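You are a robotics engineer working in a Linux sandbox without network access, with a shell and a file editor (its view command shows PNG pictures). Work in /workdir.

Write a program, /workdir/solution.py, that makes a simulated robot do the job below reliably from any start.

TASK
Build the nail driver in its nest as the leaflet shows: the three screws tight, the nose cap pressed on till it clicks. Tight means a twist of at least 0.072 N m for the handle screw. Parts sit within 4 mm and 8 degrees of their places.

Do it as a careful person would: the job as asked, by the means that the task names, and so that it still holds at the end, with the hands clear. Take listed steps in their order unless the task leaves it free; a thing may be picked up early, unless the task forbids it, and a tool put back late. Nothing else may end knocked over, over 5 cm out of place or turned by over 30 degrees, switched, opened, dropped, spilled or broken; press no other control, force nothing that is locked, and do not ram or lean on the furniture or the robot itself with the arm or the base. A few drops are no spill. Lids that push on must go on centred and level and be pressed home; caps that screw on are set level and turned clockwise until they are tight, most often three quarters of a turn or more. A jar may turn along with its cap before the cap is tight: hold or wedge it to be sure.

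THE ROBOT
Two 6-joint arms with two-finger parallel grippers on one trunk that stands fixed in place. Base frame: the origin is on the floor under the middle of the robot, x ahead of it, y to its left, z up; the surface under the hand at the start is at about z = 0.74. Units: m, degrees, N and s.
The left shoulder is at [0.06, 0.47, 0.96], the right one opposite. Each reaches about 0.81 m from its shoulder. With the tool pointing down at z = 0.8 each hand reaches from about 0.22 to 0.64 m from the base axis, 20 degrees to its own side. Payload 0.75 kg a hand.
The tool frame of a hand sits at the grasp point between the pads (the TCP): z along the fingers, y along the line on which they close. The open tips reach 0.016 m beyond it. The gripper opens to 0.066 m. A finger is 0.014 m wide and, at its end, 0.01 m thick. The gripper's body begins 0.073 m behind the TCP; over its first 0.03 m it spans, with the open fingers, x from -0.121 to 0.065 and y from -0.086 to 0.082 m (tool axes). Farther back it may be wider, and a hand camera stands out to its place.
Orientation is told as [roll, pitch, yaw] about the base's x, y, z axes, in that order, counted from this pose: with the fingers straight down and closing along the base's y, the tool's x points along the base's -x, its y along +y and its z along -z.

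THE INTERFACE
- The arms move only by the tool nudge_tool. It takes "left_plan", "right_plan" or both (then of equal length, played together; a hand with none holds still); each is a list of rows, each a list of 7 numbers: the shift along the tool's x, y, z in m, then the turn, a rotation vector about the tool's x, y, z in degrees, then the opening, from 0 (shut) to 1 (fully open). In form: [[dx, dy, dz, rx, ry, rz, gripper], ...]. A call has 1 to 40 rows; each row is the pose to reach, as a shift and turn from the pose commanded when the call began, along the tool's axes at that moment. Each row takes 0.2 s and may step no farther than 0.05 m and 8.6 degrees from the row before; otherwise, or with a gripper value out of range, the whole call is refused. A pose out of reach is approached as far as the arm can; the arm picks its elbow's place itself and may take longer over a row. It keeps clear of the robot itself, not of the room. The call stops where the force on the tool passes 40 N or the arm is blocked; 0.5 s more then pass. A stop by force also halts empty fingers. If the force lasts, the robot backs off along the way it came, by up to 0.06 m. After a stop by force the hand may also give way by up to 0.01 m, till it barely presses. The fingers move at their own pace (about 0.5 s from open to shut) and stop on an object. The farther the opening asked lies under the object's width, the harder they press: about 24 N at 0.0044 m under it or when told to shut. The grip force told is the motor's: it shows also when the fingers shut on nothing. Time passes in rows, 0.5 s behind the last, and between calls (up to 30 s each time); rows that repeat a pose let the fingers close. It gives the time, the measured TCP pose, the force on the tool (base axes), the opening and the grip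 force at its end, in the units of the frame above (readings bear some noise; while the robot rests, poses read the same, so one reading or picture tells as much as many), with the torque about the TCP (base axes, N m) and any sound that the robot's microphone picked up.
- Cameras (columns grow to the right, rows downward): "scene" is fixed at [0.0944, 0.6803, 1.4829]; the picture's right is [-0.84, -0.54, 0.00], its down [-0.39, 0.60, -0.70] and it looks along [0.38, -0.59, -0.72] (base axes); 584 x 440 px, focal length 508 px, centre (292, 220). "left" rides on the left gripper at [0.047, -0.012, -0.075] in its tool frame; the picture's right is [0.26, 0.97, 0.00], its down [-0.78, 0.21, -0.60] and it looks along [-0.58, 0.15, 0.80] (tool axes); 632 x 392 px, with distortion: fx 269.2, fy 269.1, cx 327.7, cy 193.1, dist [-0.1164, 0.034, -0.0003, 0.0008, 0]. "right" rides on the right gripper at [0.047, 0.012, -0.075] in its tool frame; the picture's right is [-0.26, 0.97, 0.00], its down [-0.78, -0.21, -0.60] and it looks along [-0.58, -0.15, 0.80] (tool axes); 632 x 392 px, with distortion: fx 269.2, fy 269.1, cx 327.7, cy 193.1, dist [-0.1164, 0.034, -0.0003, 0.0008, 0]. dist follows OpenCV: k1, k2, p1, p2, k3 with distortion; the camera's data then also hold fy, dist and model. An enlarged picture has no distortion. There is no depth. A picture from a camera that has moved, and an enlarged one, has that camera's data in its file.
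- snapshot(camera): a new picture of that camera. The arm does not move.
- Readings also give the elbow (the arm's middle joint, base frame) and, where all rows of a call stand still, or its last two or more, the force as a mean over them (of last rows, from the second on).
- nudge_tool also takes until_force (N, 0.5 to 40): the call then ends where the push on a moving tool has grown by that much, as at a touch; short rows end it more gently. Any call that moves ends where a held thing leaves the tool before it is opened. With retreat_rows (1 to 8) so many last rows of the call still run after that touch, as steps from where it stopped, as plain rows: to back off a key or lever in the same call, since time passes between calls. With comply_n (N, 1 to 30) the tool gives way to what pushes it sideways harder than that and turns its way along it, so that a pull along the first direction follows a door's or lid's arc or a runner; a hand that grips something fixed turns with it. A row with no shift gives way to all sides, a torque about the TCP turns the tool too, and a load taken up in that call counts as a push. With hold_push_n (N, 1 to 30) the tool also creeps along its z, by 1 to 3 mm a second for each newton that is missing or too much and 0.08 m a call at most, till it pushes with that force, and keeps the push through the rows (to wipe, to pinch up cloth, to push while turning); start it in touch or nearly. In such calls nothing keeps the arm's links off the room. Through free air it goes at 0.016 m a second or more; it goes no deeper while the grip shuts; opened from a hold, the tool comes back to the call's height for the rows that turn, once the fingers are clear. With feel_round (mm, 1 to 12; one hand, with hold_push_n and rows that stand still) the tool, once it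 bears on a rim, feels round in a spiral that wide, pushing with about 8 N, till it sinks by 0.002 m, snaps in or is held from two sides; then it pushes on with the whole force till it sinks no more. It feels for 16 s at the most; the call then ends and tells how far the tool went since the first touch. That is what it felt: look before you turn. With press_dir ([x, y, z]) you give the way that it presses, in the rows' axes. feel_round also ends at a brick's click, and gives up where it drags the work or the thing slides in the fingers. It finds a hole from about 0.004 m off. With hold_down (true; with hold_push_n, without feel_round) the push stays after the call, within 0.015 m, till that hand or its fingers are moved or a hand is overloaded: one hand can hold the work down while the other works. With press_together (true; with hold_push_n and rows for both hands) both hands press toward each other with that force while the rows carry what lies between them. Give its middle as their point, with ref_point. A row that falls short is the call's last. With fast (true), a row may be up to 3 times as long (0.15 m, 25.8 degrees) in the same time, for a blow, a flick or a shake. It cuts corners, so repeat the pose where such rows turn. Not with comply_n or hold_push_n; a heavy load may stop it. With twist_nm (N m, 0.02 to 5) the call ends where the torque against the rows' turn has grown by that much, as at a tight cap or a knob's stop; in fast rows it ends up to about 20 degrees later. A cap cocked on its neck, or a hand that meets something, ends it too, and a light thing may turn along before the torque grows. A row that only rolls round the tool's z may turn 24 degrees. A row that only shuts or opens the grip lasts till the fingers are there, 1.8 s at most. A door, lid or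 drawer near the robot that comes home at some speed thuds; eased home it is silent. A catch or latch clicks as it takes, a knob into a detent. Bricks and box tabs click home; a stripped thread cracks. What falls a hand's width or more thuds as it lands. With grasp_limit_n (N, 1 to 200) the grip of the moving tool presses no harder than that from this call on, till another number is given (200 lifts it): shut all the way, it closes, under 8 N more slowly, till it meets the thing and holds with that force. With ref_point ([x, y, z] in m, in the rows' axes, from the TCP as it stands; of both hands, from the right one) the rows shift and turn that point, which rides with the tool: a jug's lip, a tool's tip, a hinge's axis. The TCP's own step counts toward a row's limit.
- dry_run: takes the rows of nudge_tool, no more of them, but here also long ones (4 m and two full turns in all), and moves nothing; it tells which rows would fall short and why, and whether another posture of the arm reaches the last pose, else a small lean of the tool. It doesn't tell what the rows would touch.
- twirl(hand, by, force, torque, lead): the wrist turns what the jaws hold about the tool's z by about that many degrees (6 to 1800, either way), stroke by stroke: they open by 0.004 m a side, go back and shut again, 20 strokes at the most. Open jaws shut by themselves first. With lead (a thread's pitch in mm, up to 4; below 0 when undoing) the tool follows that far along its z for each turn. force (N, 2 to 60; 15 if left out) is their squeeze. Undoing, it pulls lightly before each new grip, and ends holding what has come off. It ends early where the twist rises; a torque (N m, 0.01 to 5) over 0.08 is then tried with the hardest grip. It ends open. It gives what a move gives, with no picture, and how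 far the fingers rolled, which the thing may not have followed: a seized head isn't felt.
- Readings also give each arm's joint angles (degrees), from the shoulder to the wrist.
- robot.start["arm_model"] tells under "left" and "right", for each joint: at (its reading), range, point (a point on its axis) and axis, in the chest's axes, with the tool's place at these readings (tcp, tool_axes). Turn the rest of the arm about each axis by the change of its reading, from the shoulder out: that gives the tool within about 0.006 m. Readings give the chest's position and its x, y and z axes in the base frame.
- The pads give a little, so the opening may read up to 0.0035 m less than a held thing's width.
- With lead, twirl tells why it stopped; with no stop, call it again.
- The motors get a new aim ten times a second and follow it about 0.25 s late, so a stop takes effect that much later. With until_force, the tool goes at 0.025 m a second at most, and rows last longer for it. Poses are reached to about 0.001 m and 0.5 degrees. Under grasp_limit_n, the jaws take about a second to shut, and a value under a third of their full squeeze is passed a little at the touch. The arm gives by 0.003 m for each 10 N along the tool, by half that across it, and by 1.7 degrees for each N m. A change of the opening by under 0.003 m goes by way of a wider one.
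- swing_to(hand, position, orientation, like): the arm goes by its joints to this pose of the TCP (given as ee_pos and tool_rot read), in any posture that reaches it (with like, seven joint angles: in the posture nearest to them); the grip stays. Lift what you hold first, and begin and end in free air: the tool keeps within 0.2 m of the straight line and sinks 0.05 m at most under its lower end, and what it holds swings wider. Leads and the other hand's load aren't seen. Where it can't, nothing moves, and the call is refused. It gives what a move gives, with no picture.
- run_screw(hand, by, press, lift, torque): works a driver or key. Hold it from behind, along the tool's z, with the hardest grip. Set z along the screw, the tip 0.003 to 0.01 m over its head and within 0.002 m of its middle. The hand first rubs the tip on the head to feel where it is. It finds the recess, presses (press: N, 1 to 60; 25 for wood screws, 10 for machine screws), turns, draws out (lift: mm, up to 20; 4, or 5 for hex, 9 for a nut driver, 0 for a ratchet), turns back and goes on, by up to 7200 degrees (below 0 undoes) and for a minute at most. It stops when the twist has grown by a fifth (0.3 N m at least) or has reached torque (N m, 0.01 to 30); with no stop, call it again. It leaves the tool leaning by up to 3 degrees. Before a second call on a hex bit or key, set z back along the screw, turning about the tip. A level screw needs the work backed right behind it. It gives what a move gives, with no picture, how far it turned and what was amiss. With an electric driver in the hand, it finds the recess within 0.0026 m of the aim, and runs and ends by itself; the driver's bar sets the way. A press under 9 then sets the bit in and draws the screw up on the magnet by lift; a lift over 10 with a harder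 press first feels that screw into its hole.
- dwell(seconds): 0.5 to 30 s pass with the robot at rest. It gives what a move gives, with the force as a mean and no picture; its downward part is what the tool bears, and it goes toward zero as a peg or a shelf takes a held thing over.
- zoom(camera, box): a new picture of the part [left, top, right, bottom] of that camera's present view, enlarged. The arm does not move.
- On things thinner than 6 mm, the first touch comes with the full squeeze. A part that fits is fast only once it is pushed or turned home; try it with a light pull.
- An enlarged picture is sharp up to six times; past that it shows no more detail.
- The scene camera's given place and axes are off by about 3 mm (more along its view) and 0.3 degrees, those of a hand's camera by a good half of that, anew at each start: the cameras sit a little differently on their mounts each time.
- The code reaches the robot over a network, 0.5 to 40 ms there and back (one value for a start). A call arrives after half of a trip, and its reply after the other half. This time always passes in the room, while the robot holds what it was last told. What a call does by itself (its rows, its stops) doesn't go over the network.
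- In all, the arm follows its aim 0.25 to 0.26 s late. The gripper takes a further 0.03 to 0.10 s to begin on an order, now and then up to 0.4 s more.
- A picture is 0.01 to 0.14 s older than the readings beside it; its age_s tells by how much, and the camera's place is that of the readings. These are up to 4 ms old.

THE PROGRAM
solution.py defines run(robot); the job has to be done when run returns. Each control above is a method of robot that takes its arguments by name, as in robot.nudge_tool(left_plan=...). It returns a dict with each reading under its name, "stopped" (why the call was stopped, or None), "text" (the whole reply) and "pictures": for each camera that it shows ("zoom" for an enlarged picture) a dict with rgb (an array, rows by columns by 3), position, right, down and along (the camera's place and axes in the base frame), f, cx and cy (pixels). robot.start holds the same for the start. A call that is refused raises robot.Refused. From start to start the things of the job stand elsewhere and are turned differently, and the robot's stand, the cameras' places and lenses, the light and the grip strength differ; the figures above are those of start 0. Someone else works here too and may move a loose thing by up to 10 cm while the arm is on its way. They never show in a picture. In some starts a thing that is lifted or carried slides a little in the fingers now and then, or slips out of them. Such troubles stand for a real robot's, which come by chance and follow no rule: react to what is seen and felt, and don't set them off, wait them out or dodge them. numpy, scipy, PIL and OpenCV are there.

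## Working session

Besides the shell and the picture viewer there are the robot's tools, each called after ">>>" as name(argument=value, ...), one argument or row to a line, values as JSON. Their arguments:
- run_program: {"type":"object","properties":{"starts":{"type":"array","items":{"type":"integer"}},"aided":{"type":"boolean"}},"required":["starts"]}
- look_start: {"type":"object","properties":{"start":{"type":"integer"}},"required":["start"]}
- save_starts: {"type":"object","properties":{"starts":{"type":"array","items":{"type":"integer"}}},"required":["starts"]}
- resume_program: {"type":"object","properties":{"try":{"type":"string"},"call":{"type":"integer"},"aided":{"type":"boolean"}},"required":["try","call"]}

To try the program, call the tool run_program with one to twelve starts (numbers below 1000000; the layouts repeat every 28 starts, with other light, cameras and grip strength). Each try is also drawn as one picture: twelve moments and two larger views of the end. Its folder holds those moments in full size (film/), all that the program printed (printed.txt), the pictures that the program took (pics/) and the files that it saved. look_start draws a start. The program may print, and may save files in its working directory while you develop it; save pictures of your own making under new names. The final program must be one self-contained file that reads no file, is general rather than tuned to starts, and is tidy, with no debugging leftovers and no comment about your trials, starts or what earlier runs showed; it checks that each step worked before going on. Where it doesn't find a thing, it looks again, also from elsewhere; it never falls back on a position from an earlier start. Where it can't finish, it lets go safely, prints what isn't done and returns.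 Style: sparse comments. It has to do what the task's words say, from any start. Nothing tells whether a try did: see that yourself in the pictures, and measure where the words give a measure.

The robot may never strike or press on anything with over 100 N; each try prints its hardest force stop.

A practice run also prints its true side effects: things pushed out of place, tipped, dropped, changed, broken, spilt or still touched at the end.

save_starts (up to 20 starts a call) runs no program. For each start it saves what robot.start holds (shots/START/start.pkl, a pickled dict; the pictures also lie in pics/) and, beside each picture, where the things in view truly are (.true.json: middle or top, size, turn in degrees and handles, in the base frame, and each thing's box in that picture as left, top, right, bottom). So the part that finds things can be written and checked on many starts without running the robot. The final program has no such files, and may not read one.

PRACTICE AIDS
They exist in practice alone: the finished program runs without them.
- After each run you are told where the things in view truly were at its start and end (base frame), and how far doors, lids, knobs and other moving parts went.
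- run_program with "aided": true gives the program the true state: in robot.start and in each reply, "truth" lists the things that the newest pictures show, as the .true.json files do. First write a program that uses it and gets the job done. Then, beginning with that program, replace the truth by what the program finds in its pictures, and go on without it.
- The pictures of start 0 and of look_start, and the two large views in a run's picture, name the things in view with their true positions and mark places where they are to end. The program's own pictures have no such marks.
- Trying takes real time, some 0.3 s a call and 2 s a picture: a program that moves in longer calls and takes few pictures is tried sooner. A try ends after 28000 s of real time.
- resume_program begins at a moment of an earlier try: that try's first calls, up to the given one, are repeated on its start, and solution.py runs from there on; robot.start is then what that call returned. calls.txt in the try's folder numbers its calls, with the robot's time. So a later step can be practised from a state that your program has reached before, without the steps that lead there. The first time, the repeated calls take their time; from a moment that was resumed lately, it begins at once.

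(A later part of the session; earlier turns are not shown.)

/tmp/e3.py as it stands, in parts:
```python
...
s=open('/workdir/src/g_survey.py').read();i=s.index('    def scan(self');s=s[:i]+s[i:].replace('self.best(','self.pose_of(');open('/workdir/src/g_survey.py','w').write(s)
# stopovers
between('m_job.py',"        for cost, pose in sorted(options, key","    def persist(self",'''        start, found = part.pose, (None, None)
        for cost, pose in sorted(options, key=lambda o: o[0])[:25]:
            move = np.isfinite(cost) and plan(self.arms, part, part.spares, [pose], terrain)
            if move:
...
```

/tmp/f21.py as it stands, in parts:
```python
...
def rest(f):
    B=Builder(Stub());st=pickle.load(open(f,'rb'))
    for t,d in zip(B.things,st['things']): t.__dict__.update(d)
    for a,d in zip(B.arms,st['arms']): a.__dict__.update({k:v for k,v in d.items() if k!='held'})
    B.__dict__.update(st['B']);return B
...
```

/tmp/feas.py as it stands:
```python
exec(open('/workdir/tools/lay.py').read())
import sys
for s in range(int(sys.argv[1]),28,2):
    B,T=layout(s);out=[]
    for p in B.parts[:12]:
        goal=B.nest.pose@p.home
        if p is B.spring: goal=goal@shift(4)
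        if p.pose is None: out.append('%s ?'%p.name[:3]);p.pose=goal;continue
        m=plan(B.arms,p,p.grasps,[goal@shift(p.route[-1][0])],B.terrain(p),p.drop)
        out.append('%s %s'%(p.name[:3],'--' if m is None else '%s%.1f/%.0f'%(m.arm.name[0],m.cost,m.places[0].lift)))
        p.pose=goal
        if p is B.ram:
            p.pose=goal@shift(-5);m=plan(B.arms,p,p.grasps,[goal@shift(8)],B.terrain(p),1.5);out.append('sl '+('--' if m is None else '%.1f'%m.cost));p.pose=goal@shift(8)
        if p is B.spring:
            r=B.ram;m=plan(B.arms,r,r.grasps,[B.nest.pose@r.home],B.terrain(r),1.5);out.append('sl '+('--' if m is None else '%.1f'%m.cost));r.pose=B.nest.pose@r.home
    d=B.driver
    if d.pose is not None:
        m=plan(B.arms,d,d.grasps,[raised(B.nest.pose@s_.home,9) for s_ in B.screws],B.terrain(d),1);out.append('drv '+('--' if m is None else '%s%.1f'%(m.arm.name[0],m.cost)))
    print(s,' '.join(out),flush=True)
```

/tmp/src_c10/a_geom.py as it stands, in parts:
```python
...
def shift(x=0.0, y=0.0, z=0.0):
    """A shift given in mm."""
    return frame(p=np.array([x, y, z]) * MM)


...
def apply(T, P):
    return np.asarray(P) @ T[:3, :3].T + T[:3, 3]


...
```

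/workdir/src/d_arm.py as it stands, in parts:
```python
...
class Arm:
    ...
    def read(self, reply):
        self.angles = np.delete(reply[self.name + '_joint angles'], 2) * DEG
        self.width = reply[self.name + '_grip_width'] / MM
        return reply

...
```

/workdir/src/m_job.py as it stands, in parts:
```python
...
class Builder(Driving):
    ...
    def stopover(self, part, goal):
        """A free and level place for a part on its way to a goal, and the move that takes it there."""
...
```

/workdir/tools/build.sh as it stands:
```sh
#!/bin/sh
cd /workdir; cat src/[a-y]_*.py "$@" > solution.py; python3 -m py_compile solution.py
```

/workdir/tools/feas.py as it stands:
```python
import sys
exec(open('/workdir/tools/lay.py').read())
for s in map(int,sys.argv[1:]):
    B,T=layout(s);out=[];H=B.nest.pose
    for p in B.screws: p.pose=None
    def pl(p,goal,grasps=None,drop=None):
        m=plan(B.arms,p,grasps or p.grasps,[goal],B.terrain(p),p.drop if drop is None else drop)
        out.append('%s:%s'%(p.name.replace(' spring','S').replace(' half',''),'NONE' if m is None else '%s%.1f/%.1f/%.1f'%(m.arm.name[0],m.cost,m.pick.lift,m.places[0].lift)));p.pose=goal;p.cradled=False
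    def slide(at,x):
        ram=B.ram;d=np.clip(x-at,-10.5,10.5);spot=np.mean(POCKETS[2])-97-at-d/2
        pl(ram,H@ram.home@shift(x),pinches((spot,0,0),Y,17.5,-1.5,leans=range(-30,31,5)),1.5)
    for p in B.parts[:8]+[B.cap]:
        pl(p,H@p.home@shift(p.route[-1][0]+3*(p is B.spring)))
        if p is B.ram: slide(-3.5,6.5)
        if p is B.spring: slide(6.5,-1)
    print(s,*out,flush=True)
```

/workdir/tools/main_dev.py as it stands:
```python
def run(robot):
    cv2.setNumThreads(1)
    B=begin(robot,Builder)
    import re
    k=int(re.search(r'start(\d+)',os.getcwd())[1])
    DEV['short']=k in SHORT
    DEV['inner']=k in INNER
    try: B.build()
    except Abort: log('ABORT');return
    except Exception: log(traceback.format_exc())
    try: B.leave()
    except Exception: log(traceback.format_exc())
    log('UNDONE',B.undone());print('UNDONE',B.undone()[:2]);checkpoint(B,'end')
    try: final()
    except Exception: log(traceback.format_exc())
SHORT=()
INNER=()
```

```bash
cd /workdir; sed -i 's/        m=plan(B.arms,p,grasps or p.grasps/        if p.pose is None: p.pose=goal;out.append("?");return\n        m=plan(B.arms,p,grasps or p.grasps/' tools/feas.py; (python tools/feas.py 5 6 7 8 9 10 11 12 13 14 15 > /tmp/fa.txt 2>&1 &  python tools/feas.py 16 17 18 19 20 21 22 23 24 25 26 27 > /tmp/fb.txt 2>&1; wait); cat /tmp/fa.txt /tmp/fb.txt; cat /tmp/f21.py | head -30
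```

```text
5 pegged:l0.7/0.0/0.0 ? ? ? ram:r0.4/0.0/0.0 ? ram:r0.4/0.0/0.0 ? button:l1.5/0.0/0.0 drilled:l5.5/0.0/0.0 ?
6 pegged:l0.2/0.0/0.0 ? ? ? ram:r0.0/0.0/0.0 ? ram:r0.0/0.0/0.0 ? button:l0.0/0.0/0.0 drilled:l0.2/0.0/0.0 ?
7 pegged:l1.9/0.0/0.0 tube:r0.5/0.0/0.0 buffer:r1.4/0.0/3.0 ram:r1.2/0.0/4.0 ram:r0.0/0.0/0.0 ramS:r1.3/0.0/4.0 ram:r0.0/0.0/0.0 buttonS:r0.8/0.0/2.0 button:NONE drilled:l5.1/0.0/0.0 cap:r0.0/0.0/0.0
8 pegged:l0.0/0.0/0.0 tube:r1.2/0.0/0.0 buffer:r2.7/0.0/4.4 ram:l1.5/0.0/4.0 ram:l0.1/0.0/0.0 ramS:r2.2/0.0/4.0 ram:l0.0/0.0/0.0 buttonS:r1.9/0.0/2.8 button:NONE drilled:l0.0/0.0/0.0 cap:r0.0/0.0/0.0
9 pegged:l0.8/0.0/0.0 ? ? ? ram:r0.0/0.0/0.0 ? ram:r0.0/0.0/0.0 ? button:r0.5/0.0/0.0 drilled:l0.8/0.0/0.0 ?
10 pegged:l0.2/0.0/0.0 ? ? ? ram:r0.0/0.0/0.0 ? ram:r0.0/0.0/0.0 ? button:r0.2/0.0/0.0 drilled:l0.2/0.0/0.0 ?
11 pegged:r1.5/0.0/0.0 tube:r0.0/0.0/0.0 buffer:r0.7/0.0/3.0 ram:r1.0/0.0/4.0 ram:r0.0/0.0/0.0 ramS:r1.0/0.0/4.0 ram:r0.0/0.0/0.0 buttonS:r0.8/0.0/2.0 button:r0.3/0.0/0.0 drilled:NONE cap:r0.0/0.0/0.0
12 pegged:l0.0/0.0/0.0 ? ? ? ram:l0.1/0.0/0.0 ? ram:l0.0/0.0/0.0 ? button:l0.0/0.0/0.0 drilled:l0.0/0.0/0.0 ?
13 pegged:l0.7/0.0/0.0 ? ? ? ram:r0.4/0.0/0.0 ? ram:r0.4/0.0/0.0 ? button:NONE drilled:l1.7/0.0/0.0 ?
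14 pegged:l0.8/0.0/0.0 ? ? ? ram:r0.0/0.0/0.0 ? ram:r0.0/0.0/0.0 ? button:l0.2/0.0/0.0 drilled:l0.8/0.0/0.0 ?
15 pegged:l0.0/0.0/0.0 tube:r2.6/0.0/0.0 buffer:NONE ram:r4.8/0.0/5.2 ram:l0.0/0.0/0.0 ramS:r6.6/0.0/5.2 ram:l0.0/0.0/0.0 buttonS:r4.8/0.0/4.4 button:l0.5/0.0/0.0 drilled:l0.0/0.0/0.0 cap:r0.1/0.0/0.0
16 pegged:l0.0/0.0/0.0 tube:r0.7/0.0/0.0 buffer:l5.0/0.0/3.0 ram:l1.3/0.0/4.0 ram:l0.0/0.0/0.0 ramS:l2.9/0.0/4.0 ram:l0.0/0.0/0.0 buttonS:r3.7/0.0/4.4 button:l1.6/0.0/0.0 drilled:l0.0/0.0/0.0 cap:r0.0/0.0/0.0
17 pegged:l0.7/0.0/0.0 ? ? ? ram:r0.4/0.0/0.0 ? ram:r0.4/0.0/0.0 ? button:l0.2/0.0/0.0 drilled:l0.8/0.0/0.0 ?
18 pegged:l0.2/0.0/0.0 ? ? ? ram:r0.0/0.0/0.0 ? ram:r0.0/0.0/0.0 ? button:l0.0/0.0/0.0 drilled:NONE ?
19 pegged:r2.1/0.0/0.0 ? ? ? ram:r0.0/0.0/0.0 ? ram:r0.0/0.0/0.0 ? button:NONE drilled:r3.7/0.0/0.0 ?
20 pegged:l2.4/0.0/0.0 tube:r0.0/0.0/0.0 buffer:r0.7/0.0/3.0 ram:r1.0/0.0/4.0 ram:r0.0/0.0/0.0 ramS:r1.0/0.0/4.0 ram:r0.0/0.0/0.0 buttonS:r0.6/0.0/2.0 button:r1.5/0.0/0.0 drilled:l2.7/0.0/0.0 cap:r0.0/0.0/0.0
21 pegged:l0.2/0.0/0.0 ? ? ? ram:l0.0/0.0/0.0 ? ram:l0.0/0.0/0.0 ? button:NONE drilled:l0.3/0.0/0.0 ?
22 pegged:l0.0/0.0/0.0 ? ? ? ram:l0.1/0.0/0.0 ? ram:l0.0/0.0/0.0 ? button:r0.7/0.0/0.0 drilled:l2.2/0.0/0.0 ?
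23 pegged:l0.2/0.0/0.0 ? ? ? ram:r0.0/0.0/0.0 ? ram:r0.0/0.0/0.0 ? button:l0.0/0.0/0.0 drilled:l1.5/0.0/0.0 ?
24 pegged:l0.0/0.0/0.0 tube:r0.0/0.0/0.0 buffer:r0.9/0.0/3.0 ram:r1.0/0.0/4.0 ram:r0.0/0.0/0.0 ramS:r1.0/0.0/4.0 ram:r0.0/0.0/0.0 buttonS:r0.6/0.0/2.0 button:l0.0/0.0/0.0 drilled:l0.1/0.0/0.0 cap:r0.0/0.0/0.0
25 pegged:l0.2/0.0/0.0 ? ? ? ram:r0.0/0.0/0.0 ? ram:r0.0/0.0/0.0 ? button:r0.1/0.0/0.0 drilled:NONE ?
26 pegged:r1.1/0.0/0.0 ? ? ? ram:r0.0/0.0/0.0 ? ram:r0.0/0.0/0.0 ? button:NONE drilled:NONE ?
27 pegged:r1.1/0.0/0.0 tube:r0.2/0.0/0.0 buffer:r0.8/0.0/3.0 ram:r1.0/0.0/4.0 ram:r0.0/0.0/0.0 ramS:r1.0/0.0/4.0 ram:r0.0/0.0/0.0 buttonS:r0.6/0.0/2.0 button:r0.0/0.0/0.0 drilled:r3.2/0.0/0.0 cap:r0.0/0.0/0.0
exec(open('/workdir/tools/sdev.py').read())
H={};exec(open('/workdir/tools/harness.py').read().split('def begin')[0].split('def restore')[0].split('class Abort')[0],globals())
def rest(f):
    B=Builder(Stub());st=pickle.load(open(f,'rb'))
    for t,d in zip(B.things,st['things']): t.__dict__.update(d)
    for a,d in zip(B.arms,st['arms']): a.__dict__.update({k:v for k,v in d.items() if k!='held'})
    B.__dict__.update(st['B']);return B
if __name__=='__main__':
    B=rest('/workdir/runs/039_start161/state_ram_spring.pkl');p=B.spring;goal=B.halves[0].pose@p.home@shift(3);T=B.terrain(p)
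    print(p.middle,goal[:3,3],[ (s.middle.round(3)) for s in B.screws])
    for least,arm,g in ranked(B.arms,p,p.grasps,p.pose,[goal])[:14]:
        a=stance(arm,p.pose,p.spins,g,T,(6,3),0);b=stance(arm,goal,p.plays,g,T,(3,),20)
        print('%.1f'%least,arm.name,(g.pose[:3,2]).round(2),(g.pose[:3,3]/MM).round(0),a and round(a.cost,1),b and (round(b.cost,1),round(b.lift,1)))
```

```bash
cd /workdir; cat src/d_arm.py
```

```text
# ---------------------------------------------------------------- arms

UPPER, FORE, HAND, SPAN = np.array([0.06, 0, 0.3]), 0.3, 0.2, 66.0
STRETCH = 0.598
LOWEST = np.array([-170, -100, 5, -170, 12, -170]) * DEG
HIGHEST = np.array([170, 69, 172, 170, 122, 170]) * DEG
GIVE = np.array([0.2, 0.4, 0.22, 1.4, 0.6, 3.3])
NOTICED = np.array([0.05, 0.06, 0.1, 0.15, 0.12, 0.25]) * DEG
DOWN = np.diag([-1.0, 1, -1])


TIP = np.array([2.9, 0, 17.15])


def fingers(width):
    solids = []
    for s in (-1, 1):
        def cut(z, xs, ys):
            return [(x, s * (width / 2 + y), z) for x in xs for y in ys]
        solids += [Solid(cut(TIP[2], (-2.06, 7.93), (0.1, 1.94)) + cut(-20, (-15, 15.5), (3.6, 17.9)), DARK),
                   Solid(cut(-19, (-15, 15.5), (3, 17.9)) + cut(-38, (-22, 22), (4, 24))
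                         + cut(-47, (-26, 29), (5, 24)) + cut(-73, (-26, 29), (5, 24)))]
    return Shape(solids)


PALM = Shape([block((-22, 22), (-86, 86), (-103, -72)), block((20, 66), (-24, 24), (-94, -69)),
              Solid([(x, y, z) for x, z in ((-106, -94), (-121, -118), (-80, -142), (-30, -135), (-30, -85))
                     for y in (-26, 26)]),
              block((-34, 34), (-34, 34), (-235, -100))])
FINGER_POINTS = np.vstack([s.cloud(step * MM) for s, step in zip(fingers(0).solids, (2, 6, 2, 6))])
PALM_POINTS = PALM.cloud(12)
OPEN = fingers(SPAN)
HAND_POINTS = np.vstack([PALM.cloud(22), OPEN.cloud(15)])
FOREARM_POINTS = Shape([block((-30, 30), (-30, 30), (-200, 30))]).cloud(15)


class Lost(Failed):
    """A part is not where it was thought to be, or has left the fingers."""


class Blocked(Failed):
    """An arm cannot get to where it is wanted."""


class Arm:
    """One arm. Its joints sag and stick, so each command leads the wanted angles by a learned amount."""

    def __init__(self, robot, name):
        self.robot, self.name = robot, name
        self.side = s = 1 if name == 'right' else -1
        self.shoulder = np.array([0.06, -s * 0.47, 0.96])
        axes = np.array([[-s * .2562, .9666, 0], [-.7756, -s * .2058, -.5966], [-.5767, -s * .1527, .8025]])
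        self.mount = frame(rot(rotvec(axes.T)), (0.0471, s * 0.0126, -0.075))
        self.offsets = np.zeros(6)
        self.learned = np.zeros((3, 6))
        self.opening, self.load, self.clicked = SPAN, 0.0, False
        self.held = self.hold = self.held_width = None
        self.read(robot.start)
        self.aim, self.adrift = self.angles, True

    def read(self, reply):
        self.angles = np.delete(reply[self.name + '_joint angles'], 2) * DEG
        self.width = reply[self.name + '_grip_width'] / MM
        return reply

    @property
    def joints(self):
        return self.angles + self.offsets

    @property
    def pose(self):
        return self.forward(self.joints)

    def links(self, q):
        waist = rot(Z * self.side * q[0])
        fore = waist @ rot(Y * (q[1] + q[2]))
        return waist @ rot(Y * q[1]), fore, fore @ rot(Z * self.side * q[3]) @ rot(Y * q[4]) @ rot(Z * self.side * q[5])

    def forward(self, q):
        upper, fore, tool = self.links(q)
        return frame(tool, self.shoulder + upper @ UPPER + FORE * fore[:, 2] + HAND * tool[:, 2])

    def forearm(self, T):
        return frame(self.links(self.inverse(T))[1], T[:3, 3] - HAND * T[:3, 2])

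    def body(self, T):
        """Points on the hand, the forearm and what is held."""
        return np.vstack([apply(T, HAND_POINTS), apply(self.forearm(T), FOREARM_POINTS)]
                         + ([apply(T @ self.hold, self.held.points)] if self.held else []))

    def stretch(self, T):
        return norm(T[..., :3, 3] - HAND * T[..., :3, 2] - self.shoulder, axis=-1)

    def inverse(self, T):
        """The joint angles for a pose, or for the nearest one within reach."""
        wrist = T[:3, 3] - HAND * T[:3, 2] - self.shoulder
        upper, bend = norm(UPPER), np.arctan2(UPPER[0], UPPER[2])
        elbow = np.arccos((min(norm(wrist), STRETCH + 0.003) ** 2 - upper ** 2 - FORE ** 2) / (2 * upper * FORE))
        lift = np.arccos(unit(wrist)[2]) - np.arctan2(FORE * np.sin(elbow), upper + FORE * np.cos(elbow)) - bend
        waist = np.arctan2(wrist[1], wrist[0])
        M = (rot(Z * waist) @ rot(Y * (lift + elbow + bend))).T @ T[:3, :3]
        return np.array([self.side * waist, lift, elbow + bend, self.side * np.arctan2(M[1, 2], M[0, 2]),
                         np.arccos(np.clip(M[2, 2], -1, 1)), self.side * np.arctan2(M[2, 1], -M[2, 0])])

    def reaches(self, T, margin=0, beyond=0.0):
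        wrist = T[:3, 3] - HAND * T[:3, 2]
        if not 0.25 < self.stretch(T) < STRETCH + beyond or (wrist[0] < 0.2 - 3 * beyond and abs(wrist[1]) < 0.35):
            return False
        q = self.inverse(T) - self.offsets
        return bool((np.minimum(q - LOWEST, HIGHEST - q) > margin * DEG * np.array([1, 0.2, 1, 1, 1, 1])).all())

    def strain(self, T):
        """How awkward tool poses are; infinite out of reach."""
        stretch, lean = self.stretch(T), np.arccos(np.clip(-T[..., 2, 2], -1, 1)) / DEG
        cost = (lean / 35) ** 2 + (np.maximum(stretch - 0.555, 0) / 0.02) ** 2
        return np.where((stretch < STRETCH - 0.007) & (lean < 75), cost, np.inf)

    def lead(self, q, way, force=np.zeros(3)):
        """How far the command must lie beyond the joints to move them this way (0: to stay) against a force."""
        upper, fore, tool = self.links(q)
        axes = np.array([self.side * Z, upper[:, 1], upper[:, 1], self.side * fore[:, 2],
                         fore @ rot(Z * self.side * q[3]) @ Y, self.side * tool[:, 2]])
        levers = HAND * tool[:, 2] + np.outer([1, 1, 1, 0, 0, 0], FORE * fore[:, 2])
        levers[:2] += upper @ UPPER
        torque = np.sum(axes * np.cross(levers, force + self.load * Z), axis=1)
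        out = np.sin(q[1] + 0.2) - 0.7
        sag = np.r_[0, -1.42 - 1.1 * out, -0.25, 0.5 * axes[3:] @ np.cross(tool[:, 2], Z)]
        friction = np.array([0.16, 1.2 + 0.6 * out, 0.5, 0.17, 0.3, 0.3])
        return (sag + way * friction + GIVE * torque) * DEG + self.learned[np.int32(way), np.arange(6)]

    def settle(self):
        """Makes the commanded pose known again, without moving."""
        aim = self.angles + self.lead(self.joints, np.zeros(6))
        T = self.forward(aim)
        try:
            reply = self.read(self.robot.swing_to(
                hand=self.name, position=T[:3, 3].tolist(),
                orientation=Rotation.from_matrix(T[:3, :3] @ DOWN).as_euler('xyz', degrees=True).tolist()))
        except self.robot.Refused as refusal:
            log('REFUSED', refusal)
            return
        self.aim, self.adrift = (self.angles, True) if reply['stopped'] else (aim, False)

    def steps(self, a, b):
        """Joint angles from a to b, in steps that are short enough for rows."""
        d = untwist(inv(self.forward(a)) @ self.forward(b))
        n = int(max(norm(d[:3]) / 0.045, norm(d[3:]) / (7.8 * DEG))) + 1
        if n == 1:
            return [b]
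        points = np.linspace(a, b, n + 1)
        return sum((self.steps(*pair) for pair in zip(points, points[1:])), [])

    def play(self, aims, **options):
        """Sends commanded joint angles."""
        start, steps = self.pose, sum((self.steps(*pair) for pair in zip([self.aim, *aims], aims)), [])
        for first in range(0, len(steps), 40):
            back = inv(self.forward(self.aim))
            rows = [untwist(back @ self.forward(q)) for q in steps[first:first + 40]]
            plan = [[*d[:3], *d[3:] / DEG, self.opening / SPAN] for d in rows]
            reply = self.read(self.robot.nudge_tool(**{self.name + '_plan': plan}, **options))
            self.aim = steps[first:first + 40][-1]
            self.clicked |= 'snap' in reply['text'] or 'click' in reply['text']
            if reply['stopped'] or 'out of reach' in reply['text'] or 'would meet' in reply['text']:
                log('STOP', reply['stopped'], '%.3f' % self.stretch(self.pose), said(reply))
                self.aim, self.adrift = self.angles, True
                break
        if self.held and self.width < self.held_width - 3:
            part, self.held, self.load = self.held, None, 0.0
            part.trail = np.array([apply(T @ self.hold, part.shape.middle) for T in (start, self.pose)])
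            raise Lost(part)
        return reply

    def follow(self, path, free=True, force=None, seconds=0.4):
        """Moves along a list of joint angles, ends with a push if asked, and rests with the joints unstrained."""
        aims, way, anchor = [], np.zeros(6), self.joints
        for q in path:
            moved = abs(q - anchor) > NOTICED
            way = np.where(moved, np.sign(q - anchor), way)
            if not aims:
                aims.append(anchor + self.lead(anchor, way))
            anchor = np.where(moved, q, anchor)
            aims.append(q + self.lead(q, way))
        if force is not None:
            aims += [q + self.lead(q, way, force * t) for t in (0.25, 0.5, 0.75, 1)]
        aims += aims[-1:] * round(seconds / 0.2) + [q + self.lead(q, np.zeros(6))]
        reply = self.play(np.array(aims) - self.offsets)
        if free and self.adrift:
            self.settle()
        elif free:
            miss = np.clip(q - self.joints, -0.5 * DEG, 0.5 * DEG) * abs(way)
            self.learned[np.int32(way), np.arange(6)] += 0.25 * miss
            self.learned[0] = self.learned[1:].mean(axis=0)
        return reply

    def straight(self, goal, step=0.012, start=None):
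        start = self.pose if start is None else start
        move, spin = goal[:3, 3] - start[:3, 3], rotvec(goal[:3, :3] @ start[:3, :3].T)
        n = int(max(norm(move) / step, norm(spin) / (5 * DEG))) + 1
        return [self.inverse(frame(rot(spin * t) @ start[:3, :3], start[:3, 3] + move * t))
                for t in np.arange(1, n + 1) / n]

    def sweep(self, goal, start=None):
        """A path by the joints, with the hand's height changing evenly."""
        start = self.pose if start is None else start
        a, b = self.inverse(start), self.inverse(goal)
        n = int(max(norm(goal[:3, 3] - start[:3, 3]) / 0.03, abs(b - a).max() / (6 * DEG))) + 1
        path = []
        for t in np.arange(1, n + 1) / n:
            T = self.forward(a + (b - a) * t)
            T[2, 3] = max(T[2, 3], start[2, 3] + (goal[2, 3] - start[2, 3]) * t)
            path.append(self.inverse(T))
        return path

    def miss(self, goal):
        """How far, in mm, the fingertips or the held part's leading point are from where this pose puts them."""
        point = apply(self.hold, self.held.lead) if self.held else TIP * MM
        return (apply(goal, point) - apply(self.pose, point)) / MM

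    def go(self, goal, within=np.inf, step=0.012):
        """Goes straight through free air to a pose, and corrects until it is `within` so many mm."""
        for _ in range(5):
            if not self.follow(self.straight(goal, step))['stopped'] and norm(self.miss(goal) * (1, 1, 0.6)) < within:
                break

    def feel(self, goal, step=0.004):
        """Goes slowly toward a pose, as far as what it meets lets it."""
        self.follow(self.straight(goal, step), False)

    def rub(self, goal, axis, radius):
        """Circles round a pose, across an axis, so that what is held can slip into its place."""
        ring = np.vstack([circle(np.zeros(3), radius * MM, axis, 8)] * 2)[:11]
        self.follow([self.inverse(frame(p=p) @ goal) for p in (*ring, np.zeros(3))], False)

    def push(self, goal, force, seconds):
        """Goes to a pose, presses on what the hand meets there, and eases off again."""
        return self.follow([self.inverse(goal)], False, force, seconds)

    def grip(self, opening, **options):
        self.opening = float(np.clip(opening, 0, SPAN))
        return self.play([self.aim] * 3, **options)

    def take(self, part, hold):
        self.held, self.hold, self.held_width, self.load = part, hold, self.width, part.weight
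        self.clicked = False

    def let_go(self, gap):
        self.held, self.load = None, 0.0
        self.grip(self.held_width + 2 + gap)

    def picture(self, box):
        return self.robot.zoom(camera=self.name, box=[int(v) for v in box])['pictures']['zoom']
```

```bash
cd /workdir; cat > /tmp/g1.py <<'EOF'
__name__='x'
exec(open('/tmp/f21.py').read())
def log(*a): print(*a)
import time
for run,st,idx in (('161','ram_spring',4),('147','button',6),('166','looked',6),('151','looked',7),('143','looked',8),('143','looked',9),('143','looked',10),('140','looked',8)):
    try: B=rest('/workdir/runs/039_start%s/state_%s.pkl'%(run,st))
    except Exception as e: print(run,e);continue
    p=B.parts[idx];t=time.time()
    goal=(B.nest.pose if st=='looked' else B.halves[0].pose)@p.home
    pose,move=B.stopover(p,goal@shift(p.route[-1][0]))
    print(run,p.name,pose is not None and apply(pose,p.shape.middle).round(3),'%.1fs'%(time.time()-t))
EOF
python /tmp/g1.py 2>&1 | tail -60; cat tools/keys.py; cat tools/sum.py
```

```text
stopover 1.6 0.5 1.9
161 ram spring [ 0.4  -0.07  0.75] 14.6s
stopover 2.5 1.7 0.7
147 button [0.51 0.09 0.75] 3.4s
stopover 2.6 1.6 0.0
166 button [ 0.39 -0.27  0.75] 2.9s
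stopover 9.0 6.5 2.2
151 drilled half [ 0.56 -0.03  0.75] 3.0s
stopover 1.4 0.2 0.2
143 screw [ 0.39 -0.02  0.76] 2.1s
stopover 0.2 0.0 0.0
143 screw [ 0.38 -0.16  0.75] 2.8s
stopover 0.9 0.0 0.2
143 screw [ 0.39 -0.02  0.76] 2.8s
stopover 0.6 0.0 0.0
140 screw [ 0.32 -0.03  0.76] 2.5s
import pickle,glob,numpy as np
K={}
for f in glob.glob('/workdir/shots/*/start.pkl'):
    k=int(f.split('/')[-2])
    if k>100:
        s=pickle.load(open(f,'rb'));K[k]=np.array(list(s['left_joint angles'])+list(s['right_joint angles']))
pickle.dump(K,open('/workdir/tools/keys.pkl','wb'))
print(min(np.linalg.norm(a-b) for i,a in K.items() for j,b in K.items() if i<j))
import sys,re,glob,os
for d in sys.argv[1:]:
    out=[];steps=0;arr=''
    if not os.path.exists(d+'/log.txt'): print(d,'no log');continue
    for l in open(d+'/log.txt'):
        w=l.split()
        if len(w)<3 or not w[0].isdigit():
            if re.match(r'\w*(Error|Failed|Refused|Lost|Blocked)|\S*\.(Failed|Refused|Blocked|Lost|\w*Error)',l): out.append('!!'+l.strip()[:70])
            continue
        k=w[2];r=' '.join(w[3:])
        if k=='step': steps+=1
        elif k=='arrived': arr='' if w[3] in('True','None') else ' notarr'
        elif k=='STOP': out.append('slip' if 'left the tool' in l else 'F40' if 'force' in l[:150] else 'stop')
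        elif k=='TRUTH' and not r.startswith('['):
            m=re.match(r'(.*?) (True|False|None|np.\S+) \[(.*?)\] (.*)',r)
            if m: out.append('%s@%s(%d%s%s %s)'%(m[1].replace(' spring','S').replace(' half',''),w[0],steps,arr,'' if m[2]=='True' else ' there'+m[2],re.sub(r' y\S+','',m[4]).replace(' ','').replace('t',' t').replace('T-','').replace('T','').replace('.0','')));steps=0;arr=''
        elif k=='ASIDE': out.append('aside:'+r.split(' (')[0].rsplit(' ',1)[0].replace(' spring','S'))
        elif k=='LOST': out.append('LOST@%s:'%w[0]+r.split(' Lost')[0].split(' [')[0].replace(' spring','S'))
        elif k in('BLOCKED','REFUSED','ABORT','SLIDE'): out.append(k.lower())
        elif k=='FOUND' and r!='[]': out.append('missing'+r)
        elif k=='peck': out.append('p')
        elif k=='tip': out.append('P')
        elif k=='put': out.append('back')
        elif k=='snap': out.append('snap')
        elif k=='UNDONE': out.append('END@%s %s %s'%(w[0],w[1],'OK' if r=='[]' else 'undone'))
    c=[]
    for o in out:
        if c and c[-1][0]==o: c[-1][1]+=1
        else: c.append([o,1])
    print(d.split('start')[1]+':',' '.join(o+('*%d'%n if n>1 else '') for o,n in c))
```

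```bash
cd /workdir; tools/build.sh tools/harness.py tools/main_dev.py; python tools/lint.py solution.py; cp -r src /tmp/src_c11; df -h /workdir | tail -1
```

```text
undefined set()
self attrs set()
unused {'_', 'restore', '__getattr__', 'last', 'run'}
/dev/vda        252G  6.7G   75G   9% /
```

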